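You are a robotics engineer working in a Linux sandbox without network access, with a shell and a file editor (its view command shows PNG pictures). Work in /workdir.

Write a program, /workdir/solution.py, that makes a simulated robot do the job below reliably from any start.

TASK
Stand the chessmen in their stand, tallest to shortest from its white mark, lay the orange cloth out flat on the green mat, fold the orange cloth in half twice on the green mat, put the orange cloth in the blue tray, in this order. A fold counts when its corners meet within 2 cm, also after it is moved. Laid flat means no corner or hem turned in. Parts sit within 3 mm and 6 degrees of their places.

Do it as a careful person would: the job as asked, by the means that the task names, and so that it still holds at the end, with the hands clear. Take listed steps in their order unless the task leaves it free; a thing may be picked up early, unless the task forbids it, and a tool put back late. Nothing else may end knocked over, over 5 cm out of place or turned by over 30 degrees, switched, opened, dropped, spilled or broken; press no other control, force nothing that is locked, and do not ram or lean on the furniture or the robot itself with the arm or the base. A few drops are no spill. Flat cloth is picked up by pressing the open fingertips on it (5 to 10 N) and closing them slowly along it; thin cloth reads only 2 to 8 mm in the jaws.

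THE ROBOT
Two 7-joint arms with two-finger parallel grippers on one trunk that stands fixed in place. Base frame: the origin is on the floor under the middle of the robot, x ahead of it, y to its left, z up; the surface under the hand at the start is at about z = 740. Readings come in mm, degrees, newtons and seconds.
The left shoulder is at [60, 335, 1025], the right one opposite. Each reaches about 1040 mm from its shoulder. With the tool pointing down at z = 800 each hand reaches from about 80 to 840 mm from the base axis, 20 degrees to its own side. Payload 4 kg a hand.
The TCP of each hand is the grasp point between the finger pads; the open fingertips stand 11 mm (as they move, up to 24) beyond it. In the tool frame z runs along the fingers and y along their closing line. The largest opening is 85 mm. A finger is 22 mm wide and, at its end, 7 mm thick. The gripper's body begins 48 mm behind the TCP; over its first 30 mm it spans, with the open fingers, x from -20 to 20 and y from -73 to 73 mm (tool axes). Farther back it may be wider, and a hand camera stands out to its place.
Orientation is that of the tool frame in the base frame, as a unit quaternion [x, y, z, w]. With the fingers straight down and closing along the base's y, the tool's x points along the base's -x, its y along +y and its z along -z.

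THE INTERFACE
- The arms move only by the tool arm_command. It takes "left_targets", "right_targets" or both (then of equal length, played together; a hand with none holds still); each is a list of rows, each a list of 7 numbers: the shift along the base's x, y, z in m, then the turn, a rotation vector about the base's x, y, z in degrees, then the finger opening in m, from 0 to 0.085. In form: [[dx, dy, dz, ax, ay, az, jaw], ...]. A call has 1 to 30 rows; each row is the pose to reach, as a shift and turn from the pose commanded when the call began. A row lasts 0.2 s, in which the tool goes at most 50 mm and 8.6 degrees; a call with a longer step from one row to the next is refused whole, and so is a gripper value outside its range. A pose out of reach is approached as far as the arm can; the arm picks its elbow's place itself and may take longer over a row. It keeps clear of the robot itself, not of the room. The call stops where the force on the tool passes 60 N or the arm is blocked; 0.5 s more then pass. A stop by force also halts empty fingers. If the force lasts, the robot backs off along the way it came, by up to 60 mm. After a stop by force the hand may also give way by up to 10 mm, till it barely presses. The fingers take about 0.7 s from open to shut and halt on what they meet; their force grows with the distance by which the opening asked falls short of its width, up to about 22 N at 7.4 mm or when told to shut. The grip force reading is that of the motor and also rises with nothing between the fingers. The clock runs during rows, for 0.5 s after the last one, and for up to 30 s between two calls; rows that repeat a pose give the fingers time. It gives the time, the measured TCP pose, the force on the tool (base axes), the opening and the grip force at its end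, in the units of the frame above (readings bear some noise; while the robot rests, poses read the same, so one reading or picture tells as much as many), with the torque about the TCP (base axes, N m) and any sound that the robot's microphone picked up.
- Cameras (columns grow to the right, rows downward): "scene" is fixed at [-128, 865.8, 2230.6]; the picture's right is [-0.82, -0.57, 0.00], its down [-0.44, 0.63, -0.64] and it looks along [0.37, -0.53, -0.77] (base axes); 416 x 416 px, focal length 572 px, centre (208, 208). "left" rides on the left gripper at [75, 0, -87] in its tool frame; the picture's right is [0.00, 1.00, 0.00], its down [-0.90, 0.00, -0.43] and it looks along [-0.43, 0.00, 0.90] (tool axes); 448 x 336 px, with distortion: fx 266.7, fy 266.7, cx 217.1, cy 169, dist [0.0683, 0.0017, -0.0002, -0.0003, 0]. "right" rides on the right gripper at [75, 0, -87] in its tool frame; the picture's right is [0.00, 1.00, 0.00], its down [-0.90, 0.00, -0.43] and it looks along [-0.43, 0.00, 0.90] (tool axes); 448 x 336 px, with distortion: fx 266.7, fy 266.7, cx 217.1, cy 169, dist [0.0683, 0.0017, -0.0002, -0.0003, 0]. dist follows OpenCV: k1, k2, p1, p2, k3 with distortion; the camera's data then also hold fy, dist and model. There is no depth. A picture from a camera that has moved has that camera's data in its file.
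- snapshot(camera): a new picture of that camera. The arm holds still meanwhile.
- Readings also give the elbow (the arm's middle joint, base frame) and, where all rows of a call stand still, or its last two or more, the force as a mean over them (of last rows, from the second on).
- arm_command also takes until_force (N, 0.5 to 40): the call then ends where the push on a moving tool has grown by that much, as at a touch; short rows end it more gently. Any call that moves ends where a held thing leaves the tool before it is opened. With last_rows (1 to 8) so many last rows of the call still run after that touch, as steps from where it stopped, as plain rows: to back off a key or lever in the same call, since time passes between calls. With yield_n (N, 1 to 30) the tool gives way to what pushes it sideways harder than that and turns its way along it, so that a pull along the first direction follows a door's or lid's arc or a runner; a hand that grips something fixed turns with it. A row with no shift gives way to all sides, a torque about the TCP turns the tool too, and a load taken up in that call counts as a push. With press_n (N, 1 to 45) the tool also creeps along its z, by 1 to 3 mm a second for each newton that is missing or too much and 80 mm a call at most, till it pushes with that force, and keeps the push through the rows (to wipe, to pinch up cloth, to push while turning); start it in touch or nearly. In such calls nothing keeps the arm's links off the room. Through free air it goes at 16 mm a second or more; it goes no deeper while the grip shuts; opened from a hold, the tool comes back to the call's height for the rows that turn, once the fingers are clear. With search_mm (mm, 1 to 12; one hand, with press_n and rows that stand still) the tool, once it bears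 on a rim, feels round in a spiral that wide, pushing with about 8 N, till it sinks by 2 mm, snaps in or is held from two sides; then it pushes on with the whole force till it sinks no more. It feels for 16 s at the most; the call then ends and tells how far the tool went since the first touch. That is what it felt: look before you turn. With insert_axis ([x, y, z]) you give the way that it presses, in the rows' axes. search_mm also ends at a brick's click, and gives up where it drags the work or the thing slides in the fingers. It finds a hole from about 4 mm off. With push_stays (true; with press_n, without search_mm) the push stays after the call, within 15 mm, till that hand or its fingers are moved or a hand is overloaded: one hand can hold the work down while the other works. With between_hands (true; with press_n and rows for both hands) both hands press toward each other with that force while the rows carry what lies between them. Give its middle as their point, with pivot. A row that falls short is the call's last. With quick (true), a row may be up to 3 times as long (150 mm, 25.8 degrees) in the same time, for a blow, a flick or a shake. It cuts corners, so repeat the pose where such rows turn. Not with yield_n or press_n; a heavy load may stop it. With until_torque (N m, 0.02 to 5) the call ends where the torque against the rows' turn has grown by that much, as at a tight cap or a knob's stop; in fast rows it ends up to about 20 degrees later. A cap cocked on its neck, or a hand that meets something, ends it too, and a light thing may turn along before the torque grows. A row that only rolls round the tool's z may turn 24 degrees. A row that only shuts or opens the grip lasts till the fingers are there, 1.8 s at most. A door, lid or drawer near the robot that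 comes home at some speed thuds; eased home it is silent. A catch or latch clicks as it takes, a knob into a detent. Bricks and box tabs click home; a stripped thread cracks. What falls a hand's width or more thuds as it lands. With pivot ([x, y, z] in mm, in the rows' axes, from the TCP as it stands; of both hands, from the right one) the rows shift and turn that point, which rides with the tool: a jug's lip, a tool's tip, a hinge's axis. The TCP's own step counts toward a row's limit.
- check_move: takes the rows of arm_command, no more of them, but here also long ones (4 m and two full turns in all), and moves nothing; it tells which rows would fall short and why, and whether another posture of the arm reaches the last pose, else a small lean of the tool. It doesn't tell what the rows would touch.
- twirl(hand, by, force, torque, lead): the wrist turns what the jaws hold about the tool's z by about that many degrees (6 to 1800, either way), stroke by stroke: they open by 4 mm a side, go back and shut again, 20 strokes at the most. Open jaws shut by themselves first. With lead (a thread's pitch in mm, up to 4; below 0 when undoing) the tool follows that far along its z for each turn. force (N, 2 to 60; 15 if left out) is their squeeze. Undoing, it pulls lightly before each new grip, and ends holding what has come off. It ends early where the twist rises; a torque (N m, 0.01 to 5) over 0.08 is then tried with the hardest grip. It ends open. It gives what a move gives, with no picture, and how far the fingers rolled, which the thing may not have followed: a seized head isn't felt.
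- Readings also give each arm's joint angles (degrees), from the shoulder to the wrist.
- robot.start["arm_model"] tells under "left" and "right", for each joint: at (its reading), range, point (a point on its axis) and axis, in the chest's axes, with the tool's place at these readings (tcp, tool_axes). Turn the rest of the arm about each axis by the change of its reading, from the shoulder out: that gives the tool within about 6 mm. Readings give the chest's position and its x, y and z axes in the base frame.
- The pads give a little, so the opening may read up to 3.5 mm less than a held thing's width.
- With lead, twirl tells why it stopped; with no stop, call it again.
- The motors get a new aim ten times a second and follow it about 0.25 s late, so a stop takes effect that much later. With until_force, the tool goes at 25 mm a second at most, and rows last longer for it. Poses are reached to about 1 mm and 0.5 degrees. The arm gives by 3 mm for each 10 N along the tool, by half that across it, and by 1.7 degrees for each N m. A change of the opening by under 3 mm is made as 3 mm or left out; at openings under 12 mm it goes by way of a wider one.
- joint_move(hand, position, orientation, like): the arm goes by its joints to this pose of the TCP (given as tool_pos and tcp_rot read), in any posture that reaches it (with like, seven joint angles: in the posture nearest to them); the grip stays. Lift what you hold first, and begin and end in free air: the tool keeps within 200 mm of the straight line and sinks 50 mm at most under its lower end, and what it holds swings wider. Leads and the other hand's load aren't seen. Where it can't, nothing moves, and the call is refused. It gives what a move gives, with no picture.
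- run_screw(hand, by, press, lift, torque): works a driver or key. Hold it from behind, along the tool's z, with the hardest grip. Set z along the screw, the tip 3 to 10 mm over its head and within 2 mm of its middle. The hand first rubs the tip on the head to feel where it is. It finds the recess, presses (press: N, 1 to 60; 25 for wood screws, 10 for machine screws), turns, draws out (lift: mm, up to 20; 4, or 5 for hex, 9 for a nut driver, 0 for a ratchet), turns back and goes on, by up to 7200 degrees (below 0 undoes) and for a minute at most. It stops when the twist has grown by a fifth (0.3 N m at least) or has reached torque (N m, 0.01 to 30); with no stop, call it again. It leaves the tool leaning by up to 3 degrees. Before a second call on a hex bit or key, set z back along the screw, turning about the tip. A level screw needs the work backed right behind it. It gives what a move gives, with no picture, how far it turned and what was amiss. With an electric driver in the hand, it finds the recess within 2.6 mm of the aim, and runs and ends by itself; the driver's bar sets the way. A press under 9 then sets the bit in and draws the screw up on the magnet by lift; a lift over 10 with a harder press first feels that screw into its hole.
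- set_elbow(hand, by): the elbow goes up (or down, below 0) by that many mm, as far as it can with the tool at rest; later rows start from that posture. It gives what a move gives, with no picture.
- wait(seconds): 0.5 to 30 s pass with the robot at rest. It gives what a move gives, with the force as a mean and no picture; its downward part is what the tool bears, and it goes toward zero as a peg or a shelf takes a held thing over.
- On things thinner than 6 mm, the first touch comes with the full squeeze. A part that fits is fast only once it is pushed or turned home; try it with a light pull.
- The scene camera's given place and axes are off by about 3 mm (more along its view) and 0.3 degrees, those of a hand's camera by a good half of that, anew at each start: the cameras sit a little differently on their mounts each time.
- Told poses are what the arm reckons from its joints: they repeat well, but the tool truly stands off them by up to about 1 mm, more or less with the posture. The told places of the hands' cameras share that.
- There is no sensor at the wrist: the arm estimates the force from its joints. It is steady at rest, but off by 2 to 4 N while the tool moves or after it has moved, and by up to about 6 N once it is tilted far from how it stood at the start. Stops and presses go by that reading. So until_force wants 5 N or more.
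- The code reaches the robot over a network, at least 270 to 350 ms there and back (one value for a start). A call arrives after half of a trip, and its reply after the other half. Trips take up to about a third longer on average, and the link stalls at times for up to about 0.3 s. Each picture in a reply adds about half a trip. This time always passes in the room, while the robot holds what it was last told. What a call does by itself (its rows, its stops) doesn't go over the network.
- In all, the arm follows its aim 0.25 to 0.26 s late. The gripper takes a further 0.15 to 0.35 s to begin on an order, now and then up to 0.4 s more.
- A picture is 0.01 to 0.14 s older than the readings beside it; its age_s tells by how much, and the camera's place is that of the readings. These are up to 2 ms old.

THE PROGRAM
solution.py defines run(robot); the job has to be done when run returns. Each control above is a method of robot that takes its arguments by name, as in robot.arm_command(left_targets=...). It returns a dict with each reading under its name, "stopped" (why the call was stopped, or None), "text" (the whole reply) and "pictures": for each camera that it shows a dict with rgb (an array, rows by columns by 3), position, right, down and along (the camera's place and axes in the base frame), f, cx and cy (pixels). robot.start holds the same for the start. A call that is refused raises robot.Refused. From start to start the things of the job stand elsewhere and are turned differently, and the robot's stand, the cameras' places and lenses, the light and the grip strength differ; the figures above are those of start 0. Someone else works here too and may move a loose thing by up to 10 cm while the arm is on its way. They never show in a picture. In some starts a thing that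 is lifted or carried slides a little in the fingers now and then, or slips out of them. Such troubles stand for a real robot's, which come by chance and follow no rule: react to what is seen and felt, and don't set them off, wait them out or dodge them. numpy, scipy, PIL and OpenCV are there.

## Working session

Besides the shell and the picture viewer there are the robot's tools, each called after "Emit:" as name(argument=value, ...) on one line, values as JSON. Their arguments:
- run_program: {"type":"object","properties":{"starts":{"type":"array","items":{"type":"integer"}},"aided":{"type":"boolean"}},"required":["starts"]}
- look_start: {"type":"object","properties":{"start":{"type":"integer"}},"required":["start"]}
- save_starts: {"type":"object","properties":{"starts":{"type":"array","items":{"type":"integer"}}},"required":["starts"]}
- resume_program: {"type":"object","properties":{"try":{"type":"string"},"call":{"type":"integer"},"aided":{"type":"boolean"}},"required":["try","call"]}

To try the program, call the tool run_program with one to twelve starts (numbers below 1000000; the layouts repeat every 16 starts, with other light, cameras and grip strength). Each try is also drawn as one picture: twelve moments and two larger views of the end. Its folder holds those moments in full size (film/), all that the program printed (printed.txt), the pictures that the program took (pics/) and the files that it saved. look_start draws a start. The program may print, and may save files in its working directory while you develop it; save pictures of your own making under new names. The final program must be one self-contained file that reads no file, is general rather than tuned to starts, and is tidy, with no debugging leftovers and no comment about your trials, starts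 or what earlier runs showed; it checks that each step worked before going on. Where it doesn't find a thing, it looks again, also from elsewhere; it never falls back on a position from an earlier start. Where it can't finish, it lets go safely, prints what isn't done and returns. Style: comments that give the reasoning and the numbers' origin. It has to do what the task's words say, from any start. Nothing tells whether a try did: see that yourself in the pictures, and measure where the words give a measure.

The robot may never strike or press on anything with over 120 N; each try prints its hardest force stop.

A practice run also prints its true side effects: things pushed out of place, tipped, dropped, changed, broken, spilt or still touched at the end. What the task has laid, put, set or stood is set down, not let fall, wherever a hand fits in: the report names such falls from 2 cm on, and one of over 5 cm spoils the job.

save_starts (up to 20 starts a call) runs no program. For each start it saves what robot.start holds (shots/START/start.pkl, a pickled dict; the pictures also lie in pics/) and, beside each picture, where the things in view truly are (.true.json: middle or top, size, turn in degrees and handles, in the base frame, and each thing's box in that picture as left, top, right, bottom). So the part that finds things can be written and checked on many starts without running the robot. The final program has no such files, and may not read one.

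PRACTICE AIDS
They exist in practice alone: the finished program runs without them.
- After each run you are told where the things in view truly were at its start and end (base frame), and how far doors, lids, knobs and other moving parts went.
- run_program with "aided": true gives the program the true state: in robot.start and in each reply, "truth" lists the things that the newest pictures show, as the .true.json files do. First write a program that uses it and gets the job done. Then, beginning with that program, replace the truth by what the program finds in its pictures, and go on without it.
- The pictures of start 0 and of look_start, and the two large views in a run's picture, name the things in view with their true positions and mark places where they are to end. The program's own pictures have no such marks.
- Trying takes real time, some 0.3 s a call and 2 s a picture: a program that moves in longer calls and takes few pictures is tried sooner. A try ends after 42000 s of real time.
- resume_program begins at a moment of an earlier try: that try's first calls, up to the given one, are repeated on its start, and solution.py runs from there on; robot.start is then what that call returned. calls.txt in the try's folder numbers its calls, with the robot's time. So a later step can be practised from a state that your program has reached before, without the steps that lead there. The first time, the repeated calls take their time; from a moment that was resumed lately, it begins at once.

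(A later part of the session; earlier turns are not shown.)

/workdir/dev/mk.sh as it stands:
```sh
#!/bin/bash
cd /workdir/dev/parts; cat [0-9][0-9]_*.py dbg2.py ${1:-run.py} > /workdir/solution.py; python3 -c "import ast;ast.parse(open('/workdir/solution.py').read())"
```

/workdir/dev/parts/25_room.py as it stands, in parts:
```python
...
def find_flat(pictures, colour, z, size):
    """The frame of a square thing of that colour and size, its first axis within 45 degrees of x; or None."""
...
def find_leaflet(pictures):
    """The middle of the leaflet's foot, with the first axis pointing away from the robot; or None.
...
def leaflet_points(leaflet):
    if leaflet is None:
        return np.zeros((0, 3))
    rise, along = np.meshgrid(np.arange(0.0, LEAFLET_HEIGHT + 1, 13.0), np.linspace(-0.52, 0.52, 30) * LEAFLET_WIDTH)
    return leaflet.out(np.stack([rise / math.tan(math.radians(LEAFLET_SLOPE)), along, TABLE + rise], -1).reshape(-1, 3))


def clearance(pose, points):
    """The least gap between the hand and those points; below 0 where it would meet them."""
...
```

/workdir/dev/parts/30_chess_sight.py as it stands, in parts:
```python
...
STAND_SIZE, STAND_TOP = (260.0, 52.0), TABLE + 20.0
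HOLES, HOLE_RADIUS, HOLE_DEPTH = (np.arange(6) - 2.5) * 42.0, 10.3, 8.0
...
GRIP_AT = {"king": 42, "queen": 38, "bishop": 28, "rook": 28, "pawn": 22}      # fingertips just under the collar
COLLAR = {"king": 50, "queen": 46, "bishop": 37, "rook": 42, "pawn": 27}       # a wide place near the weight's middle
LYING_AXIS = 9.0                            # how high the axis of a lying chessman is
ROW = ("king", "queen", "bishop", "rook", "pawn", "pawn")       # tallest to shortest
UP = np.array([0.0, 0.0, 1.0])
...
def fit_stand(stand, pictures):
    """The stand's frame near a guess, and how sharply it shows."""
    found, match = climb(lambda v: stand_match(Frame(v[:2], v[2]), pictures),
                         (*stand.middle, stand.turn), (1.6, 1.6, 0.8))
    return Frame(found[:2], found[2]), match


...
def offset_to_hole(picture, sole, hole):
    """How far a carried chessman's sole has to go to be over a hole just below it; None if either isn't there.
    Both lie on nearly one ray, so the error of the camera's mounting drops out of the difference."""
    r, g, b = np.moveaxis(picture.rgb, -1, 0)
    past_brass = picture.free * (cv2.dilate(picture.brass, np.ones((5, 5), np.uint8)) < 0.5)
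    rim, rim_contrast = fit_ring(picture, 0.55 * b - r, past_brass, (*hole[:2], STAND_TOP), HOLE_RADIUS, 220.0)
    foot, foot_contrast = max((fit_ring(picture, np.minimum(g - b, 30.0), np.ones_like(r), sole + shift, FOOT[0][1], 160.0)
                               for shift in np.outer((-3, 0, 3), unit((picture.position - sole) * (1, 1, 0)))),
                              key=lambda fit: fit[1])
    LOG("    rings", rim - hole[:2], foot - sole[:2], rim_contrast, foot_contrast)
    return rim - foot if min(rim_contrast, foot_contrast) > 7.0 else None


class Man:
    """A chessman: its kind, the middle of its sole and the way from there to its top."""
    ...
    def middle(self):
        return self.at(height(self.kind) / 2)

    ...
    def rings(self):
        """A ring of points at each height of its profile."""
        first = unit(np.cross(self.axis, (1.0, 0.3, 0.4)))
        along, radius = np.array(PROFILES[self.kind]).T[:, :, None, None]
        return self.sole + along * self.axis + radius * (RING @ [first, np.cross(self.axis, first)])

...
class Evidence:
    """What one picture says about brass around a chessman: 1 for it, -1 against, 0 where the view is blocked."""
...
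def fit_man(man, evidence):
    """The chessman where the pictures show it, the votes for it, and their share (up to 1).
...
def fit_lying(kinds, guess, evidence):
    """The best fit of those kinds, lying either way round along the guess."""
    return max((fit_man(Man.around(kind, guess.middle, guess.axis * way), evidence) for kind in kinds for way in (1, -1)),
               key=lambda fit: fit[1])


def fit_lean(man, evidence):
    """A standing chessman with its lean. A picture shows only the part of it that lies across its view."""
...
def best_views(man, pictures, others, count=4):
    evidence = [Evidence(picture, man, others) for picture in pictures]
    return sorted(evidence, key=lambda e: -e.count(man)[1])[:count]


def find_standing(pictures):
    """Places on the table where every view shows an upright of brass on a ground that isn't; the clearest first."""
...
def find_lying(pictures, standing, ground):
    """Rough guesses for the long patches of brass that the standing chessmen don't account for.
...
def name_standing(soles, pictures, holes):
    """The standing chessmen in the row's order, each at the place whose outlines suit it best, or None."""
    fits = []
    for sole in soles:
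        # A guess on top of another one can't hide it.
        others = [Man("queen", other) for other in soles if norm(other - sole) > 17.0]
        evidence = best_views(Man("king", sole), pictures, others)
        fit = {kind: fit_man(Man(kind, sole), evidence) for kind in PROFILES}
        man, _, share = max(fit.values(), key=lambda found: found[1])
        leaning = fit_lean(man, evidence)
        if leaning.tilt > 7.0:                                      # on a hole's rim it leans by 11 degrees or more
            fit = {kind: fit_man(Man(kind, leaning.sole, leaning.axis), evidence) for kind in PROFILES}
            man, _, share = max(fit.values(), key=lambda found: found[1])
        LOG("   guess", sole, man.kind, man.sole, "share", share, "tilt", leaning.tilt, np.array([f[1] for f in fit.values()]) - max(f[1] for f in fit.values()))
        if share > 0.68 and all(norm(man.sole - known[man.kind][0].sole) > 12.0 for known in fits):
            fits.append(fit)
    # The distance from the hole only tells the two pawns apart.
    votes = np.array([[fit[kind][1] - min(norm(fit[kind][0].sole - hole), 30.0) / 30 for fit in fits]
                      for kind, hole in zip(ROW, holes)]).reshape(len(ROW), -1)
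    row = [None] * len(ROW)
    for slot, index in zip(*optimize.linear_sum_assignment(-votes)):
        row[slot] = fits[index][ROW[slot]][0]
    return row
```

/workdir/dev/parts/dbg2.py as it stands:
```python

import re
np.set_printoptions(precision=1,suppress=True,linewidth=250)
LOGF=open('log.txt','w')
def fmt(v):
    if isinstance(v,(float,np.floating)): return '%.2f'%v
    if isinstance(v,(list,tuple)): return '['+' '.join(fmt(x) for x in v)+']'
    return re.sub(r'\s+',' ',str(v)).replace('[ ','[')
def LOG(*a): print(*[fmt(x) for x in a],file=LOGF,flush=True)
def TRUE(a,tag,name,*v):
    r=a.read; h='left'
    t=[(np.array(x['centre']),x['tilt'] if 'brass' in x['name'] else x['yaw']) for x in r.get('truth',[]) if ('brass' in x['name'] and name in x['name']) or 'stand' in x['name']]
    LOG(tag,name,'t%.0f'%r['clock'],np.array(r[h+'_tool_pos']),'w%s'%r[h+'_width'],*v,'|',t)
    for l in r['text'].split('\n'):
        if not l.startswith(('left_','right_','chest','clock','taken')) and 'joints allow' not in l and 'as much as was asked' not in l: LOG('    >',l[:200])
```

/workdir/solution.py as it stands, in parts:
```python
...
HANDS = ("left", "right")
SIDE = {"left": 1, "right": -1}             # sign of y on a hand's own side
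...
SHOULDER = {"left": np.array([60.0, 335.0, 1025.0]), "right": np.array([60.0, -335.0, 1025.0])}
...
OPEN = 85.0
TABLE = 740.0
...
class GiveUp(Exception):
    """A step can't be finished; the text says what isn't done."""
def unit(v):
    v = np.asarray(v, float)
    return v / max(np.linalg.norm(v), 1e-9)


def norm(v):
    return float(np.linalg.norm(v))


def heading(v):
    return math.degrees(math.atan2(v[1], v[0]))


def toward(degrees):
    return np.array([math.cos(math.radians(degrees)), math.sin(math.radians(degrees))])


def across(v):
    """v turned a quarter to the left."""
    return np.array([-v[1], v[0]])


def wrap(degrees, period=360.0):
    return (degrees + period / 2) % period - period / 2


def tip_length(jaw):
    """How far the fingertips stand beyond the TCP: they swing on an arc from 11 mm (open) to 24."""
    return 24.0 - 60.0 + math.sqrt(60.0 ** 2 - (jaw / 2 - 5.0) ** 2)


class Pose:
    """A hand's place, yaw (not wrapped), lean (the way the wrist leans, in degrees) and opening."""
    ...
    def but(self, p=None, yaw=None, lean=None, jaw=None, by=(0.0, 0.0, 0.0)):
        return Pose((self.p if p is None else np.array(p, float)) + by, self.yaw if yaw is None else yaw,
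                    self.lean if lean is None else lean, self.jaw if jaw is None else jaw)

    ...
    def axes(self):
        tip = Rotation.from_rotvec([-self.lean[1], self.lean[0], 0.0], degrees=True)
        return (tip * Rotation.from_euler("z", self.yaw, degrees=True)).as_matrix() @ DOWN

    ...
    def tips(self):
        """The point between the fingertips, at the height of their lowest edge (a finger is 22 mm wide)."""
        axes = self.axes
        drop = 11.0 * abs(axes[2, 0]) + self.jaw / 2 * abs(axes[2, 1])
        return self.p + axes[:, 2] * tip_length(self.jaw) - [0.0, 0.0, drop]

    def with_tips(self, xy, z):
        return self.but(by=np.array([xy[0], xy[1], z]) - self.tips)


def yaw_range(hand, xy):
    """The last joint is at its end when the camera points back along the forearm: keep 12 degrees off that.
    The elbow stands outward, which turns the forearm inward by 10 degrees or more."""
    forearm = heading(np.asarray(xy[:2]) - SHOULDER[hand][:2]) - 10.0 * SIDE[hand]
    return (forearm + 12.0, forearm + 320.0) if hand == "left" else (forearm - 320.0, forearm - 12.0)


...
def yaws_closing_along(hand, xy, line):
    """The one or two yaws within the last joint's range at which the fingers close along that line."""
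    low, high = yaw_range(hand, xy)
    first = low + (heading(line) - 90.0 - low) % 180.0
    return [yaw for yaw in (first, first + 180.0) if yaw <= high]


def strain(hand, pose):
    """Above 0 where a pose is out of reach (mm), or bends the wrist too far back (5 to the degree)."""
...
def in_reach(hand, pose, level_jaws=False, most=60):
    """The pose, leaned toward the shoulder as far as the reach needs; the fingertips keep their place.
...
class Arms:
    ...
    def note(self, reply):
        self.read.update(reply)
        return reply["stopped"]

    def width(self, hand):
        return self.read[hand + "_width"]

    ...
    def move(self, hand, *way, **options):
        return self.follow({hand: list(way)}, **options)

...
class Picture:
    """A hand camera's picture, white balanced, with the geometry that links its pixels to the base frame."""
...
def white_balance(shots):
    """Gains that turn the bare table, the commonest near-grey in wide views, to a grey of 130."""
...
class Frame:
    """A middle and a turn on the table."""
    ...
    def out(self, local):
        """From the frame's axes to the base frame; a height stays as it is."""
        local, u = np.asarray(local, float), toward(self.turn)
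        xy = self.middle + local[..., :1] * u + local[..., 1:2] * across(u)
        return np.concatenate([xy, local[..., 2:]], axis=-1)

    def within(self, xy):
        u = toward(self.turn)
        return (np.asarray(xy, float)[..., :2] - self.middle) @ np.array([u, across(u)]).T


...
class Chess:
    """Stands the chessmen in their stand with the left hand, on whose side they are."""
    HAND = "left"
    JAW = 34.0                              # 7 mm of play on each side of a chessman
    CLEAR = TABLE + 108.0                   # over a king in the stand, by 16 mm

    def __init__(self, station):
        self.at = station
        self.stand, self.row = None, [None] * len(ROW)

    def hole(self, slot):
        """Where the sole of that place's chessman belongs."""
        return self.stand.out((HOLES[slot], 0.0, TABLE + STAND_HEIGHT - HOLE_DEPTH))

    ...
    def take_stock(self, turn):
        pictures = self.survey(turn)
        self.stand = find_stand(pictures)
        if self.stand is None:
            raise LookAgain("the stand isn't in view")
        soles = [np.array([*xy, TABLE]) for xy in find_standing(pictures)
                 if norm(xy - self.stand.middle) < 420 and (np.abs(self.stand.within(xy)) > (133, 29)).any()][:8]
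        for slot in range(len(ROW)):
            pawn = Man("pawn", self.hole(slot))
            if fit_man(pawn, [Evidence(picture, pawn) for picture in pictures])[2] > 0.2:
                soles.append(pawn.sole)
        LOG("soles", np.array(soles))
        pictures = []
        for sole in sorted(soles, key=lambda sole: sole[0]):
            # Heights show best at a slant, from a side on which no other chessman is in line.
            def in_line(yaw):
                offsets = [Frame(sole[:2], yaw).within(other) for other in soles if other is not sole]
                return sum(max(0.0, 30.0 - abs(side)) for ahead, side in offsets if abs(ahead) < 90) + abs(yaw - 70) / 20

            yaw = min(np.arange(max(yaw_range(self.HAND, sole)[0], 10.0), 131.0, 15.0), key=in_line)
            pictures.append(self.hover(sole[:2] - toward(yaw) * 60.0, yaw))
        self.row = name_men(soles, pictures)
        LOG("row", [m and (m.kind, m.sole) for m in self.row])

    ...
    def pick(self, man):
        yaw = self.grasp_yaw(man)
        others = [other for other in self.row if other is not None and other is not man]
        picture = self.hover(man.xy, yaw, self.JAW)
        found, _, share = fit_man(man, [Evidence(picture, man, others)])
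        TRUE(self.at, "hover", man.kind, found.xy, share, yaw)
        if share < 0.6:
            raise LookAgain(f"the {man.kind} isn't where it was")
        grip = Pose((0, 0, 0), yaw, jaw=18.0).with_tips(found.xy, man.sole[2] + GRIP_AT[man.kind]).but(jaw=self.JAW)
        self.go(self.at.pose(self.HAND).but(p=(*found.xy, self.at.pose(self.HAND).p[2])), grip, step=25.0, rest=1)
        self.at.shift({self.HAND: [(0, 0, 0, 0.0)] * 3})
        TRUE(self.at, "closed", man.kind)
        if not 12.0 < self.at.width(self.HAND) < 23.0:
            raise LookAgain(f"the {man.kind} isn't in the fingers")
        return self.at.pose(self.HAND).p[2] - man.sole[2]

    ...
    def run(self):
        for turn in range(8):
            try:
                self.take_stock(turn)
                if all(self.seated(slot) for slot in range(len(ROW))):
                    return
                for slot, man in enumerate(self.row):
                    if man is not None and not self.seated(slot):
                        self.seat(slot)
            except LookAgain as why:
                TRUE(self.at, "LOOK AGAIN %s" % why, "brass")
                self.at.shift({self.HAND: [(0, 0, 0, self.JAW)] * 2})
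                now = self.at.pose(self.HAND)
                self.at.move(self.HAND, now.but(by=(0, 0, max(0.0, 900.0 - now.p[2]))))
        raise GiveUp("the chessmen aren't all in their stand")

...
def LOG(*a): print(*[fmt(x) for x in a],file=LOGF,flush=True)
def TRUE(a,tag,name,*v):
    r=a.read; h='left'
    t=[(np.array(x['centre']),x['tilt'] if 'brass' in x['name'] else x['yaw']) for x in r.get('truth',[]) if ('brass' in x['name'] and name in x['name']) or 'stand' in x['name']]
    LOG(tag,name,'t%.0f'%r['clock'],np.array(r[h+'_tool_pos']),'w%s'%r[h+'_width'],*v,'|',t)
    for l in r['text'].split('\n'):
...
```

```bash
cd /workdir && python3 - <<'E'
s=open('dev/parts/30_chess_sight.py').read()
a=s.index('FOOT = '); b=s.index('GRIP_AT')
s=s[:a]+'''SOLE_RADIUS = 9.2
FOOT = [(0, 8.9), (9.3, 9.6), (12.5, 7.9), (13, 8.1), (19.5, 5.9)]
PROFILES = {                                # (height, radius) from the sole up, as the outline shows in a picture
    "king": FOOT + [(44.5, 3.8), (48.5, 8.4), (49.5, 5.4), (65, 8.5), (68, 2.6), (71, 1.6), (76, 2.7), (80, 1.0)],
    "queen": FOOT + [(43, 3.7), (44.8, 8.3), (47, 5.6), (62, 9.2), (62.5, 1.6), (65.5, 3.1), (69, 0.6)],
    "bishop": FOOT + [(35, 4.6), (36, 8.4), (41, 5.0), (43, 6.9), (50, 5.6), (57.8, 1.6), (60, 0.6)],
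    "rook": FOOT + [(33.8, 5.7), (38.8, 9.1), (50, 8.4)],
    "pawn": FOOT + [(24, 3.6), (26, 8.4), (29.5, 2.6), (32, 5.5), (35, 6.3), (38, 5.3), (42, 1.1)],
}
'''+s[b:]
s=s.replace("sole + shift, FOOT[0][1], 160.0","sole + shift, SOLE_RADIUS, 160.0")
s=s.replace('''        leaning = fit_lean(man, evidence)
        if leaning.tilt > 7.0:                                      # on a hole's rim it leans by 11 degrees or more
''','''        leaning = fit_lean(man, evidence) if sole[2] > MAT_TOP else man
        if 7.0 < leaning.tilt < 35.0:                               # on a hole's rim it leans by 11 degrees or more
''')
s=s.replace('''        if share > 0.68 and all(norm(man.sole - known[man.kind][0].sole) > 12.0 for known in fits):
''','''        new = all(norm(man.sole - known[man.kind][0].sole) > 12.0 for known in fits)
        if new and share > 0.68 and norm(man.sole - sole) < 12.0:
''')
open('dev/parts/30_chess_sight.py','w').write(s)
E
cat > dev/parts/40_station.py <<'E'


# ---- The robot at its table

class LookAgain(Exception):
    """Things aren't as they were last seen."""


class Station(Arms):
    """The arms with their cameras, and what stays put around them: the mat and the leaflet."""
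    POSTURE = [-30.0, 28.0, -55.0, 95.0, 25.0, 72.0, 115.0]        # elbow outward and up; both arms read alike
    VIEWS = {"left": ((370, 300, 15), (580, 300, 15), (520, 150, 90), (520, 380, 90)),         # x, y, yaw
             "right": ((620, -300, -10), (560, -40, 0), (370, -60, 0), (370, -280, -10))}

    def __init__(self, robot):
        super().__init__(robot)
        self.gains, self.mat, self.leaflet = {}, None, None

    def shoot(self, hand):
        reply = self.robot.snapshot(camera=hand)
        self.read["truth"] = reply.get("truth", [])  # DEBUG
        return reply["pictures"][hand]

    def look(self, hand):
        return Picture(self.shoot(hand), self.width(hand), self.gains[hand])

    def survey(self, hand, turn=0, views=None):
        """Wide views from over the hand's side of the table; each further turn takes them from other places."""
        shift = toward(100.0 * turn) * min(turn, 2) * 25.0
        shots = []
        for x, y, yaw in views or self.VIEWS[hand]:
            xy = np.array([x, y]) + shift
            pose = Pose((*xy, 1060.0), np.clip(yaw, *yaw_range(hand, xy)), jaw=self.jaw[hand])
            self.move(hand, in_reach(hand, pose))
            shots.append(self.shoot(hand))
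        if hand not in self.gains:
            self.gains[hand] = white_balance(shots)
        return [Picture(shot, self.width(hand), self.gains[hand]) for shot in shots]

    def get_bearings(self):
        self.go_home(*HANDS)
        for turn in range(3):
            pictures = self.survey("right", turn)
            self.go_home("right")
            pictures += self.survey("left", turn)
            self.mat, self.leaflet = find_flat(pictures, green, MAT_TOP, MAT_SIZE), find_leaflet(pictures)
            LOG("mat", self.mat and (self.mat.middle, self.mat.turn), "leaflet", self.leaflet and (self.leaflet.middle, self.leaflet.turn))
            if self.mat is not None:
                return
        raise GiveUp("the green mat isn't in view")

    def past_mat(self, xy):
        """How far beyond the mat's edge that is; below 0 on the mat."""
        return np.abs(self.mat.within(xy)).max(axis=-1) - MAT_SIZE / 2

    def ground(self, xy):
        return np.where(self.past_mat(xy) < 0, MAT_TOP, TABLE)

    def on_leaflet(self, xy):
        """Whether a place lies behind the leaflet's foot, where its printed chessmen would seem to be."""
        if self.leaflet is None:
            return False
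        ahead, along = self.leaflet.within(xy)
        return ahead > -6.0 and abs(along) < LEAFLET_WIDTH / 2 + ahead

    def go_home(self, *hands):
        """Up and out of the way, in the posture that the yaw ranges count on."""
        for hand in hands:
            now, home = self.pose(hand), Pose((380.0, 420.0 * SIDE[hand], 1040.0), 50.0 * SIDE[hand], jaw=self.jaw[hand])
            if now.p[2] < 950:
                self.move(hand, in_reach(hand, now.but(p=(*now.p[:2], 960.0))))
            try:
                self.note(self.robot.joint_move(hand=hand, position=list(home.p), like=self.POSTURE,
                                                orientation=list(Rotation.from_matrix(home.axes).as_quat())))
            except self.robot.Refused as error:
                LOG("joint_move refused", error)
                self.move(hand, home)
E
cat > dev/parts/50_chess.py <<'E'


# ---- Step 1: the chessmen

class Chess:
    """Stands the chessmen in their stand with the left hand, on whose side they are."""
    HAND = "left"
    JAW = 32.0                              # 6 mm of play on each side of a chessman
    CLEAR = TABLE + 108.0                   # over a king in the stand, by 16 mm
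    # A hole leaves 1 mm of play. After a miss the aim is tried again a little off, mostly along the camera's view.
    PECKS = ((0, 0), (0, 0), (1.3, 0), (-1.3, 0), (0, 0), (0, 1.3), (0, -1.3), (2.6, 0), (-2.6, 0))

    def __init__(self, station):
        self.at = station
        self.stand, self.row = None, [None] * len(ROW)

    # -- Where things are

    def hole(self, slot):
        """Where the sole of that place's chessman belongs."""
        return self.stand.out((HOLES[slot], 0.0, STAND_TOP - HOLE_DEPTH))

    def seated(self, slot):
        man = self.row[slot]
        return man is not None and man.tilt < 6.0 and norm(man.sole - self.hole(slot)) < 6.0

    def others(self, slot):
        return [man for other, man in enumerate(self.row) if man is not None and other != slot]

    def obstacles(self, slot=None):
        top = np.moveaxis(np.mgrid[-130:131:10, -26:27:13, STAND_TOP:STAND_TOP + 1], 0, -1).reshape(-1, 3)
        return np.concatenate([leaflet_points(self.at.leaflet), self.stand.out(top),
                               *[man.rings.reshape(-1, 3) for man in self.others(slot)]])

    def ground(self, xy):
        on_stand = (np.abs(self.stand.within(xy)) < np.array(STAND_SIZE) / 2).all(axis=-1)
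        return np.where(on_stand, STAND_TOP, self.at.ground(xy))

    def find_stand(self, turn):
        pictures = self.at.survey(self.HAND, turn)
        stand = find_stand(pictures)
        if stand is None:
            raise LookAgain("the stand isn't in view")
        self.stand = stand
        return pictures

    def take_stock(self, turn):
        """Finds the stand and the chessmen in wide views, and tells the chessmen apart in close ones."""
        self.at.shift({self.HAND: [(0, 0, 0, OPEN)]})
        wide = self.find_stand(turn)
        if turn > 0 and None in self.row:       # one may have rolled across the mat
            wide += self.at.survey(self.HAND, turn, ((380, 60, 0), (560, 20, 0), (480, -140, 30)))
        self.row = [None] * len(ROW)
        holes = [self.hole(slot) for slot in range(len(ROW))]
        pawns = [Man("pawn", hole) for hole in holes]
        soles = [pawn.sole for pawn in pawns if fit_man(pawn, best_views(pawn, wide, ()))[2] > 0.3]
        soles += [np.append(xy, self.ground(xy)) for xy in find_standing(wide)
                  if self.may_be_man(xy) and min(norm(xy - hole[:2]) for hole in holes) > 14.0][:9]
        close = [self.look_at_slant(sole, soles) for sole in sorted(soles, key=lambda sole: heading(sole - SHOULDER[self.HAND]))]
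        self.row = name_standing(soles, close, holes)
        standing = self.others(None)
        for guess in find_lying(wide, standing, self.ground) if None in self.row else ():
            missing = [kind for kind, man in zip(ROW, self.row) if man is None]
            if missing and self.may_be_man(guess.middle[:2]):
                man, _, share = fit_lying(set(missing), guess, [Evidence(self.look_down(guess), guess, standing)])
                LOG("   lying", guess.middle, man.kind, man.middle, man.axis, share)
                if share > 0.6:
                    self.row[[kind == man.kind and known is None for kind, known in zip(ROW, self.row)].index(True)] = man
        TRUE(self.at, "row", "brass", [m and (m.kind, m.middle, m.tilt) for m in self.row])

    def may_be_man(self, xy):
        """Leaves out the leaflet's prints, and the things on the next table, beyond the leaflet's far end."""
        beyond = self.at.leaflet is not None and self.at.leaflet.within(xy)[1] > LEAFLET_WIDTH / 2 + 100.0
        return not beyond and not self.at.on_leaflet(xy) and xy[1] > self.at.mat.middle[1] - MAT_SIZE / 2

    # -- Moving and looking

    def go(self, *way, **options):
        stopped = self.at.move(self.HAND, *way, **options)
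        if stopped:
            raise LookAgain(stopped)

    def touch_down(self, pose):
        """Slowly down to that pose or to a light touch before it; gives the pose reached."""
        stopped = self.at.move(self.HAND, pose, step=2.0, until_force=6.0)
        if stopped and "left the tool" in stopped:
            raise LookAgain(stopped)
        return self.at.pose(self.HAND)

    def grip(self):
        self.at.shift({self.HAND: [(0, 0, 0, 0.0)] * 3})
        TRUE(self.at, "closed", "none")
        if not 12.0 < self.at.width(self.HAND) < 24.0:
            raise LookAgain("no chessman is in the fingers")
        return self.at.pose(self.HAND)

    def let_go(self):
        """Opens, and draws back along the fingers."""
        self.at.shift({self.HAND: [(0, 0, 0, self.JAW)] * 2})
        now = self.at.pose(self.HAND)
        self.at.move(self.HAND, now.but(by=now.axes[:, 2] / now.axes[2, 2] * max(self.CLEAR - now.tips[2], 0.0)))

    def roomiest(self, poses, slot, cost):
        """The pose that keeps the hand clearest of all else; with 10 mm to spare, the one of least cost."""
        obstacles = self.obstacles(slot)
        return max(poses, key=lambda pose: min(clearance(pose, obstacles), 10.0) - max(strain(self.HAND, pose), 0.0) - cost(pose))

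    def yaws(self, xy):
        return np.arange(*yaw_range(self.HAND, xy), 5.0)

    def look_at_slant(self, sole, soles):
        """Heights show best at a slant, from a side on which no other chessman is in line."""
        def in_line(pose):
            offsets = [Frame(sole[:2], pose.yaw).within(other) for other in soles if other is not sole]
            return sum(max(0.0, 30.0 - abs(side)) for ahead, side in offsets if abs(ahead) < 90) / 10 + abs(pose.yaw - 70) / 200

        self.go(self.roomiest([Pose((0, 0, 0), yaw).with_tips(sole[:2] - toward(yaw) * 60.0, self.CLEAR)
                               for yaw in self.yaws(sole)[::2] if 0 < yaw < 135], None, in_line), rest=1)
        return self.at.look(self.HAND)

    def look_down(self, man):
        """A view of a lying chessman from the side and above, with the fingers well apart."""
        xy = man.middle[:2]
        self.go(self.roomiest([Pose((0, 0, 0), yaw).with_tips(xy + toward(yaw) * 35.0, self.CLEAR) for yaw in self.yaws(xy)[::2]],
                              None, lambda pose: abs(toward(pose.yaw) @ man.axis[:2]) + abs(pose.yaw - 60) / 200), rest=1)
        return self.at.look(self.HAND)

    # -- Standing chessmen

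    def pick(self, slot):
        """Takes a standing chessman by its collar and lifts it; gives how far its sole is beyond the TCP."""
        man = self.row[slot]

        def grasp(man, yaw):
            pose = Pose((0, 0, 0), yaw, unit(man.axis[:2]) * man.tilt, self.JAW)
            return pose.but(p=man.at(GRIP_AT[man.kind] + tip_length(18.0)))

        pose = self.roomiest([grasp(man, yaw) for yaw in self.yaws(man.sole)], slot, lambda pose: abs(pose.yaw - 80) / 100)
        back = man.axis / man.axis[2] * (self.CLEAR - pose.tips[2])
        self.go(pose.but(by=back), rest=1)
        # Someone may have moved it meanwhile.
        man, _, share = fit_man(man, [Evidence(self.at.look(self.HAND), man, self.others(slot))])
        TRUE(self.at, "hover", man.kind, man.middle, share, pose.yaw, clearance(pose, self.obstacles(slot)))
        if share < 0.6 or norm(man.sole - self.row[slot].sole) > 9.0:
            raise LookAgain(f"the {man.kind} isn't where it was")
        pose = grasp(man, pose.yaw)
        self.go(pose.but(by=back), pose, step=25.0, rest=1)
        held = self.grip()
        depth = (held.p - man.sole) @ man.axis
        self.go(held.but(by=man.axis * 15.0), held.but(p=(*held.p[:2], self.CLEAR + depth), lean=(0, 0)))
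        return depth

    def over_hole(self, slot, depth, rise):
        """The pose that holds the sole so high over the hole's rim, turned to fit between the neighbours."""
        along = 90.0 + wrap(self.stand.turn - 90.0, 180.0)
        poses = [Pose(self.hole(slot) + UP * depth, yaw, jaw=self.JAW) for yaw in self.yaws(self.hole(slot))]
        pose = self.roomiest(poses, slot, lambda pose: abs(pose.yaw - along) / 100)
        return pose.but(by=UP * (HOLE_DEPTH + rise), jaw=0.0)

    def follow_stand(self, slot, depth):
        """Brings the carried chessman over its hole, after the stand if someone has moved that."""
        for turn in range(1, 4):
            self.go(self.over_hole(slot, depth, self.CLEAR - STAND_TOP), rest=1)
            stand, match = fit_stand(self.stand, [self.at.look(self.HAND)])
            TRUE(self.at, "above", ROW[slot], stand.middle, stand.turn, match)
            if match > 0.2:
                self.stand = stand
                return
            seated = [other for other in range(len(ROW)) if other != slot and self.seated(other)]
            self.find_stand(turn)
            for other in seated:
                self.row[other] = Man(ROW[other], self.hole(other))

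    def insert(self, slot, depth):
        """Lowers the carried chessman into its hole; tells whether it sank all the way."""
        over = self.over_hole(slot, depth, 25.0)
        self.go(over.but(p=(*over.p[:2], self.CLEAR + depth)))
        for peck in self.PECKS:
            rim = STAND_TOP + depth
            self.go(over.but(p=(*over.p[:2], rim + 25.0)), step=25.0, rest=2)
            picture, now = self.at.look(self.HAND), self.at.pose(self.HAND)
            offset = offset_to_hole(picture, now.p + now.axes[:, 2] * depth, self.hole(slot))
            TRUE(self.at, "over", ROW[slot], offset, now.yaw)
            if offset is None:
                return False
            aim = Frame(now.p[:2] + offset, now.yaw).out(peck)
            self.go(over.but(p=(*aim, rim + 6.0)), step=10.0, rest=2)
            reached = self.touch_down(over.but(p=(*aim, rim - HOLE_DEPTH - 3.0))).p[2]
            TRUE(self.at, "down", ROW[slot], reached - rim, peck)
            if reached < rim - HOLE_DEPTH + 2.0:
                return True
            self.go(over.but(p=(*aim, reached + 12.0)))
            depth += max(reached - rim, 0.0)        # it has slid down in the fingers by that much
        return False

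    def free_places(self, slot):
        """Places on the mat with nothing near them, the nearest to the hand first."""
        places = self.at.mat.out(np.moveaxis(np.mgrid[-120:121:40, -120:121:40], 0, -1).reshape(-1, 2))
        things, hand = self.obstacles(slot)[:, :2], self.at.pose(self.HAND).p[:2]
        return sorted(places, key=lambda xy: norm(xy - hand) + 20 * max(0.0, 90.0 - np.linalg.norm(things - xy, axis=1).min()))

    def set_aside(self, slot, depth):
        """Stands the carried chessman on the mat."""
        xy, now = self.free_places(slot)[0], self.at.pose(self.HAND)
        above = Pose((*xy, self.CLEAR + depth), np.clip(now.yaw, *yaw_range(self.HAND, xy)), jaw=0.0)
        self.go(now.but(p=(*now.p[:2], above.p[2])), above, above.but(p=(*xy, MAT_TOP + depth + 14.0)))
        self.touch_down(above.but(p=(*xy, MAT_TOP + depth - 5.0)))
        self.let_go()
        self.row[slot] = Man(ROW[slot], (*xy, MAT_TOP))

    def seat(self, slot):
        for other, man in enumerate(self.row):
            if other != slot and man is not None and norm(man.middle[:2] - self.hole(slot)[:2]) < 24.0:
                self.stand_up(other)
                self.set_aside(other, self.pick(other))
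        self.stand_up(slot)
        depth = self.pick(slot)
        try:
            self.follow_stand(slot, depth)
            if not self.insert(slot, depth):
                raise LookAgain(f"the {ROW[slot]} doesn't go into its hole")
        except LookAgain:
            if self.at.width(self.HAND) > 8.0:
                self.set_aside(slot, depth)
            raise
        self.let_go()
        self.row[slot] = Man(ROW[slot], self.hole(slot))

    # -- Chessmen that have fallen over

    def raising(self, man, slot):
        """The poses to take a lying chessman at 45 degrees and to stand it down at 45 degrees the other way;
        None where there is no room for them. The camera is on the foot's side, where it stays off the table."""
        way, collar = unit(man.axis[:2]), man.at(COLLAR[man.kind])
        low, high = yaw_range(self.HAND, collar)
        yaw, ground = low + (heading(way) - low) % 360.0, float(self.at.ground(collar))
        # The pads' lowest corner, 8 mm from the fingertips' middle at this lean, goes right under the collar.
        take = Pose((0, 0, 0), yaw, way * 45.0, 18.0).with_tips(collar[:2] - way * 8.0, ground + 1.5).but(jaw=self.JAW)
        put = take.but(lean=-take.lean, p=(0, 0, 0))
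        put = put.but(p=np.append(collar[:2], ground) - put.axes @ take.axes.T @ (man.sole - take.p))
        level = abs(man.middle[2] - ground - LYING_AXIS) < 5.0 and abs(self.at.past_mat(collar)) > 20.0
        if not (level and low + 45.0 < yaw < high - 45.0):
            return None
        poses, obstacles = (take, take.but(lean=(0, 0)), put), self.obstacles(slot)
        if all(strain(self.HAND, pose.but(by=UP * rise)) < 0 and clearance(pose, obstacles) > 8.0
               for pose in poses for rise in (0.0, 100.0)):
            return take, put
        return None

    def carry_lying(self, slot):
        """Lays a lying chessman on the mat, turned so that there is room to raise it."""
        man = self.row[slot]
        grasps = [Pose((0, 0, 0), yaw + askew, jaw=self.JAW).with_tips(man.at(along)[:2], man.middle[2] - LYING_AXIS + 3.0)
                  for yaw in yaws_closing_along(self.HAND, man.middle, across(man.axis))
                  for askew in (0.0, -15.0, 15.0) for along in (COLLAR[man.kind], 8.0)]
        grasp = self.roomiest(grasps, slot, lambda pose: grasps.index(pose) % 6 / 10)
        TRUE(self.at, "carry", man.kind, grasp.p, grasp.yaw, clearance(grasp, self.obstacles(slot)))
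        self.go(grasp.with_tips(grasp.p[:2], self.CLEAR), grasp.but(by=UP * 22.0))
        self.go(self.touch_down(grasp).but(by=UP))
        held = self.grip()
        # The jaws have squared it, so it now lies along the tool.
        foot_first = toward(held.yaw) @ man.axis[:2] > 0
        for xy in self.free_places(slot):
            for yaw in sorted(self.yaws(xy)[::3], key=lambda yaw: abs(yaw - held.yaw)):
                way = toward(yaw) * (1 if foot_first else -1)
                laid = Man(man.kind, (*(xy - way * norm((grasp.p - man.sole)[:2])), MAT_TOP + LYING_AXIS), (*way, 0.0))
                if all(self.raising(Man(man.kind, laid.sole, (*toward(heading(way) + roll), 0.0)), slot) for roll in (-15, 15)):
                    down = held.but(yaw=yaw, jaw=18.0).with_tips(xy, MAT_TOP).but(jaw=0.0)
                    self.go(held.with_tips(held.p[:2], self.CLEAR + 10.0), down.with_tips(xy, self.CLEAR + 10.0), down.but(by=UP * 14.0))
                    self.touch_down(down)
                    self.let_go()
                    self.row[slot] = laid
                    return
        raise LookAgain(f"there is no room to raise the {man.kind}")

    def stand_up(self, slot):
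        for _ in range(3):
            man = self.row[slot]
            if not man.lies:
                return
            man, _, share = fit_lying([man.kind], man, [Evidence(self.look_down(man), man, self.others(slot))])
            TRUE(self.at, "lies", man.kind, man.middle, man.axis, share)
            if share < 0.6:
                raise LookAgain(f"the {man.kind} isn't where it lay")
            self.row[slot], poses = man, self.raising(man, slot)
            if poses is None:
                self.carry_lying(slot)
                continue
            take, put = poses
            self.go(take.but(by=UP * 105.0), take.but(by=UP * 22.0))
            self.go(self.touch_down(take).but(by=UP * 0.5))
            self.grip()
            take, put = take.but(jaw=0.0), put.but(jaw=0.0)
            self.go(take.but(by=UP * 70.0), put.but(by=UP * 40.0), put.but(by=UP * 12.0), step=25.0)
            TRUE(self.at, "raised", man.kind)
            self.touch_down(put.but(by=-UP * 6.0))
            TRUE(self.at, "put", man.kind, self.at.pose(self.HAND).p[2] - put.p[2])
            self.let_go()
            xy = man.at(COLLAR[man.kind])[:2]
            self.row[slot] = Man(man.kind, (*xy, self.at.ground(xy)))
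        if self.row[slot].lies:
            raise LookAgain(f"the {ROW[slot]} still lies")

    def run(self):
        """Each turn begins with a fresh look, so the last one checks the finished row."""
        for turn in range(14):
            try:
                self.take_stock(turn)
                left = [slot for slot in range(len(ROW)) if not self.seated(slot)]
                if not left:
                    return
                # Fallen ones come last, when the others are out of the way.
                for slot in sorted((slot for slot in left if self.row[slot]), key=lambda slot: self.row[slot].lies):
                    self.seat(slot)
            except LookAgain as why:
                TRUE(self.at, "LOOK AGAIN %s" % why, "brass")
                self.let_go()
        raise GiveUp("the chessmen aren't all in their stand")
E
cat > dev/parts/run.py <<'E'
def run(robot):
    at=Station(robot)
    at.get_bearings()
    try: Chess(at).run(); print('chess done',at.read['clock'])
    except GiveUp as e: print(e)
E
dev/mk.sh && python3 -m pyflakes solution.py 2>&1 | head
```

```text
python3.13: No module named pyflakes
```

Emit:
run_program(starts=[24,25,27,35,37,39], aided=true)

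```text
start 24: the program ran to its end; ended at 217 s after 145 calls; force stops 0; side effects: none; picture: runs/030_start24/film.png
truly, at the start (base frame, mm): walnut display stand middle [565.0, 350.0, 750.0], turned -91.0 degrees; brass king middle [379.0, 286.0, 780.0], turned -96.0 degrees; brass queen middle [363.0, 244.0, 775.0], turned -61.0 degrees; brass bishop middle [420.0, 310.0, 770.0], turned 111.0 degrees; brass rook middle [359.0, 373.0, 765.0], turned 63.0 degrees; brass pawn middle [475.0, 353.0, 761.0], turned 70.0 degrees; brass pawn middle [467.0, 489.0, 761.0], turned 53.0 degrees; orange cloth middle [697.0, -310.0, 758.0], its own corners [[626.0, -256.0, 741.0], [607.0, -343.0, 754.0], [799.0, -300.0, 741.0], [677.0, -232.0, 744.0]], 28% lying open; green mat top [512.0, 20.0, 744.0], turned 90.0 degrees; blue tray top [438.0, -329.0, 744.0], turned 98.0 degrees; blue tray middle [438.0, -329.0, 752.0], turned -82.0 degrees; chessmen leaflet middle [786.0, 320.0, 873.0], turned -90.0 degrees
truly, at the end (base frame, mm): walnut display stand middle [565.0, 350.0, 750.0], turned -91.0 degrees; brass king middle [567.0, 456.0, 792.0], turned -83.0 degrees; brass queen middle [567.0, 414.0, 787.0], turned -51.0 degrees; brass bishop middle [566.0, 372.0, 782.0], turned 115.0 degrees; brass rook middle [565.0, 330.0, 777.0], turned 72.0 degrees; brass pawn middle [564.0, 288.0, 773.0], turned 77.0 degrees; brass pawn middle [563.0, 246.0, 773.0], turned 57.0 degrees; orange cloth middle [697.0, -310.0, 758.0], its own corners [[626.0, -256.0, 741.0], [607.0, -343.0, 754.0], [799.0, -300.0, 741.0], [677.0, -232.0, 744.0]], 28% lying open; blue tray top [438.0, -329.0, 744.0], turned 98.0 degrees; chessmen leaflet middle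 [786.0, 320.0, 873.0], turned -90.0 degrees; blue tray middle [438.0, -329.0, 752.0], turned -82.0 degrees
chess done 216.9

start 25: the program ran to its end; ended at 782 s after 453 calls; force stops 0; side effects: none; picture: runs/030_start25/film.png
truly, at the start (base frame, mm): walnut display stand middle [566.0, 415.0, 750.0], turned -94.0 degrees; brass king middle [338.0, 311.0, 780.0], turned -101.0 degrees; brass queen middle [385.0, 500.0, 775.0], turned 99.0 degrees; brass bishop middle [388.0, 269.0, 770.0], turned -131.0 degrees; brass rook middle [436.0, 280.0, 765.0], turned 137.0 degrees; brass pawn middle [430.0, 342.0, 761.0], turned -76.0 degrees; brass pawn middle [488.0, 267.0, 761.0], turned -26.0 degrees; orange cloth middle [705.0, -274.0, 758.0], its own corners [[673.0, -188.0, 741.0], [610.0, -253.0, 754.0], [790.0, -328.0, 741.0], [776.0, -210.0, 745.0]], 29% lying open; green mat top [512.0, 70.0, 744.0], turned 90.0 degrees; blue tray top [437.0, -260.0, 744.0], turned 95.0 degrees; blue tray middle [437.0, -260.0, 752.0], turned -85.0 degrees; chessmen leaflet middle [786.0, 370.0, 873.0], turned -90.0 degrees
truly, at the end (base frame, mm): walnut display stand middle [568.0, 414.0, 750.0], turned -95.0 degrees; brass king middle [576.0, 520.0, 792.0], turned -57.0 degrees; brass queen middle [573.0, 477.0, 787.0], turned 123.0 degrees; brass bishop middle [569.0, 436.0, 782.0], turned -123.0 degrees; brass rook middle [566.0, 394.0, 777.0], turned 179.0 degrees; orange cloth middle [705.0, -274.0, 758.0], its own corners [[673.0, -188.0, 741.0], [610.0, -253.0, 754.0], [790.0, -328.0, 741.0], [776.0, -210.0, 745.0]], 29% lying open; blue tray top [437.0, -260.0, 744.0], turned 95.0 degrees; chessmen leaflet middle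 [786.0, 370.0, 873.0], turned -90.0 degrees; blue tray middle [437.0, -260.0, 752.0], turned -85.0 degrees; red tape gun middle [409.0, 847.0, 769.0], turned 5.0 degrees
chess done 780.9

start 27: the program ran to its end; ended at 238 s after 145 calls; force stops 0; side effects: none; picture: runs/030_start27/film.png
truly, at the start (base frame, mm): walnut display stand middle [603.0, 321.0, 750.0], turned -92.0 degrees; brass king middle [528.0, 257.0, 780.0], turned -113.0 degrees; brass queen middle [675.0, 309.0, 775.0], turned 61.0 degrees; brass bishop middle [497.0, 357.0, 770.0], turned 107.0 degrees; brass rook middle [509.0, 404.0, 765.0], turned -150.0 degrees; brass pawn middle [488.0, 209.0, 761.0], turned 68.0 degrees; brass pawn middle [432.0, 379.0, 761.0], turned 122.0 degrees; orange cloth middle [775.0, -300.0, 757.0], its own corners [[711.0, -237.0, 744.0], [679.0, -324.0, 754.0], [867.0, -311.0, 741.0], [822.0, -199.0, 742.0]], 32% lying open; green mat top [562.0, -30.0, 744.0], turned 90.0 degrees; blue tray top [511.0, -360.0, 744.0], turned 94.0 degrees; blue tray middle [511.0, -360.0, 752.0], turned -86.0 degrees; chessmen leaflet middle [836.0, 270.0, 873.0], turned -90.0 degrees
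truly, at the end (base frame, mm): walnut display stand middle [603.0, 321.0, 750.0], turned -92.0 degrees; brass king middle [607.0, 426.0, 792.0], turned -104.0 degrees; brass queen middle [605.0, 384.0, 787.0], turned 68.0 degrees; brass bishop middle [604.0, 342.0, 782.0], turned 115.0 degrees; brass rook middle [602.0, 300.0, 777.0], turned -143.0 degrees; brass pawn middle [600.0, 257.0, 773.0], turned 76.0 degrees; brass pawn middle [599.0, 216.0, 773.0], turned 133.0 degrees; orange cloth middle [775.0, -300.0, 757.0], its own corners [[711.0, -237.0, 744.0], [679.0, -324.0, 754.0], [867.0, -311.0, 741.0], [822.0, -199.0, 742.0]], 32% lying open; green mat top [562.0, -30.0, 744.0], turned 90.0 degrees; blue tray top [511.0, -360.0, 744.0], turned 94.0 degrees; chessmen leaflet middle [836.0, 270.0, 873.0], turned -90.0 degrees; blue tray middle [511.0, -360.0, 752.0], turned -86.0 degrees; red tape gun middle [459.0, 747.0, 769.0], turned 5.0 degrees
chess done 237.3

start 35: the program ran to its end; ended at 279 s after 182 calls; force stops 0; side effects: none; picture: runs/030_start35/film.png
truly, at the start (base frame, mm): walnut display stand middle [556.0, 436.0, 750.0], turned 88.0 degrees; brass king middle [423.0, 389.0, 780.0], turned -68.0 degrees; brass queen middle [491.0, 298.0, 775.0], turned -144.0 degrees; brass bishop middle [433.0, 323.0, 770.0], turned 145.0 degrees; brass rook middle [494.0, 459.0, 765.0], turned 119.0 degrees; brass pawn middle [385.0, 316.0, 761.0], turned -42.0 degrees; brass pawn middle [375.0, 395.0, 761.0], turned 166.0 degrees; orange cloth middle [663.0, -273.0, 756.0], its own corners [[614.0, -178.0, 756.0], [564.0, -277.0, 741.0], [772.0, -310.0, 741.0], [747.0, -177.0, 741.0]], 38% lying open; green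 mat top [462.0, 70.0, 744.0], turned 90.0 degrees; blue tray top [413.0, -266.0, 744.0], turned 76.0 degrees; chessmen leaflet middle [736.0, 370.0, 873.0], turned -90.0 degrees; blue tray middle [413.0, -266.0, 752.0], turned -104.0 degrees
truly, at the end (base frame, mm): walnut display stand middle [556.0, 436.0, 750.0], turned 88.0 degrees; brass king middle [553.0, 331.0, 792.0], turned -62.0 degrees; brass queen middle [554.0, 373.0, 787.0], turned -146.0 degrees; brass bishop middle [555.0, 415.0, 782.0], turned 150.0 degrees; brass rook middle [557.0, 457.0, 777.0], turned 126.0 degrees; brass pawn middle [560.0, 540.0, 773.0], turned -13.0 degrees; brass pawn middle [558.0, 499.0, 773.0], turned 178.0 degrees; orange cloth middle [663.0, -273.0, 756.0], its own corners [[614.0, -178.0, 756.0], [564.0, -277.0, 741.0], [772.0, -310.0, 741.0], [747.0, -177.0, 741.0]], 38% lying open; blue tray top [413.0, -266.0, 744.0], turned 76.0 degrees; chessmen leaflet middle [736.0, 370.0, 873.0], turned -90.0 degrees; blue tray middle [413.0, -266.0, 752.0], turned -104.0 degrees
chess done 277.9

start 37: the program ran to its end; ended at 249 s after 156 calls; force stops 0; side effects: none; picture: runs/030_start37/film.png
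truly, at the start (base frame, mm): walnut display stand middle [575.0, 412.0, 750.0], turned 126.0 degrees; brass king middle [404.0, 340.0, 780.0], turned -64.0 degrees; brass queen middle [375.0, 219.0, 775.0], turned -119.0 degrees; brass bishop middle [447.0, 363.0, 770.0], turned 130.0 degrees; brass rook middle [355.0, 346.0, 765.0], turned -19.0 degrees; brass pawn middle [415.0, 408.0, 761.0], turned -140.0 degrees; brass pawn middle [353.0, 429.0, 761.0], turned 103.0 degrees; orange cloth middle [680.0, -333.0, 759.0], its own corners [[620.0, -261.0, 742.0], [585.0, -353.0, 752.0], [784.0, -364.0, 741.0], [721.0, -239.0, 741.0]], 33% lying open; green mat top [512.0, 20.0, 744.0], turned 90.0 degrees; blue tray top [443.0, -307.0, 744.0], turned 103.0 degrees; chessmen leaflet middle [786.0, 320.0, 873.0], turned -90.0 degrees; blue tray middle [443.0, -307.0, 752.0], turned -77.0 degrees
truly, at the end (base frame, mm): walnut display stand middle [575.0, 412.0, 750.0], turned 126.0 degrees; brass king middle [636.0, 327.0, 792.0], turned -16.0 degrees; brass queen middle [612.0, 361.0, 787.0], turned -76.0 degrees; brass bishop middle [587.0, 395.0, 782.0], turned 172.0 degrees; brass rook middle [563.0, 430.0, 777.0], turned 29.0 degrees; brass pawn middle [538.0, 464.0, 773.0], turned -91.0 degrees; brass pawn middle [513.0, 498.0, 773.0], turned 150.0 degrees; orange cloth middle [680.0, -333.0, 759.0], its own corners [[620.0, -261.0, 742.0], [585.0, -353.0, 752.0], [784.0, -364.0, 741.0], [721.0, -239.0, 741.0]], 33% lying open; blue tray top [443.0, -307.0, 744.0], turned 103.0 degrees; chessmen leaflet middle [786.0, 320.0, 873.0], turned -90.0 degrees; blue tray middle [443.0, -307.0, 752.0], turned -77.0 degrees; red tape gun middle [409.0, 797.0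, 769.0], turned 5.0 degrees
chess done 248.2

start 39: the program ran to its end; ended at 892 s after 589 calls; force stops 0; side effects: none; picture: runs/030_start39/film.png
truly, at the start (base frame, mm): walnut display stand middle [632.0, 274.0, 750.0], turned 83.0 degrees; brass king middle [460.0, 176.0, 780.0], turned -68.0 degrees; brass queen middle [511.0, 408.0, 775.0], turned -110.0 degrees; brass bishop middle [389.0, 122.0, 770.0], turned -43.0 degrees; brass rook middle [338.0, 299.0, 765.0], turned 0.0 degrees; brass pawn middle [520.0, 131.0, 761.0], turned -165.0 degrees; brass pawn middle [480.0, 282.0, 761.0], turned 21.0 degrees; orange cloth middle [754.0, -445.0, 756.0], its own corners [[665.0, -385.0, 741.0], [659.0, -484.0, 741.0], [867.0, -455.0, 741.0], [746.0, -359.0, 742.0]], 35% lying open; green mat top [512.0, -80.0, 744.0], turned 90.0 degrees; blue tray top [448.0, -380.0, 744.0], turned 88.0 degrees; chessmen leaflet middle [786.0, 220.0, 873.0], turned -90.0 degrees; blue tray middle [448.0, -380.0, 752.0], turned -92.0 degrees
truly, at the end (base frame, mm): walnut display stand middle [622.0, 278.0, 750.0], turned 87.0 degrees; brass king middle [617.0, 173.0, 792.0], turned -62.0 degrees; brass queen middle [619.0, 215.0, 787.0], turned -104.0 degrees; brass bishop middle [621.0, 257.0, 782.0], turned -36.0 degrees; brass rook middle [623.0, 299.0, 777.0], turned 8.0 degrees; brass pawn middle [628.0, 385.0, 774.0], turned -22.0 degrees; brass pawn middle [625.0, 341.0, 773.0], turned 26.0 degrees; orange cloth middle [754.0, -445.0, 756.0], its own corners [[665.0, -385.0, 741.0], [659.0, -484.0, 741.0], [867.0, -455.0, 741.0], [746.0, -359.0, 742.0]], 35% lying open; green mat top [512.0, -80.0, 744.0], turned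 90.0 degrees; blue tray top [448.0, -380.0, 744.0], turned 88.0 degrees; chessmen leaflet middle [786.0, 220.0, 873.0], turned -90.0 degrees; blue tray middle [448.0, -380.0, 752.0], turned -92.0 degrees; red tape gun middle [409.0, 697.0, 769.0], turned 5.0 degrees
chess done 891.3
```

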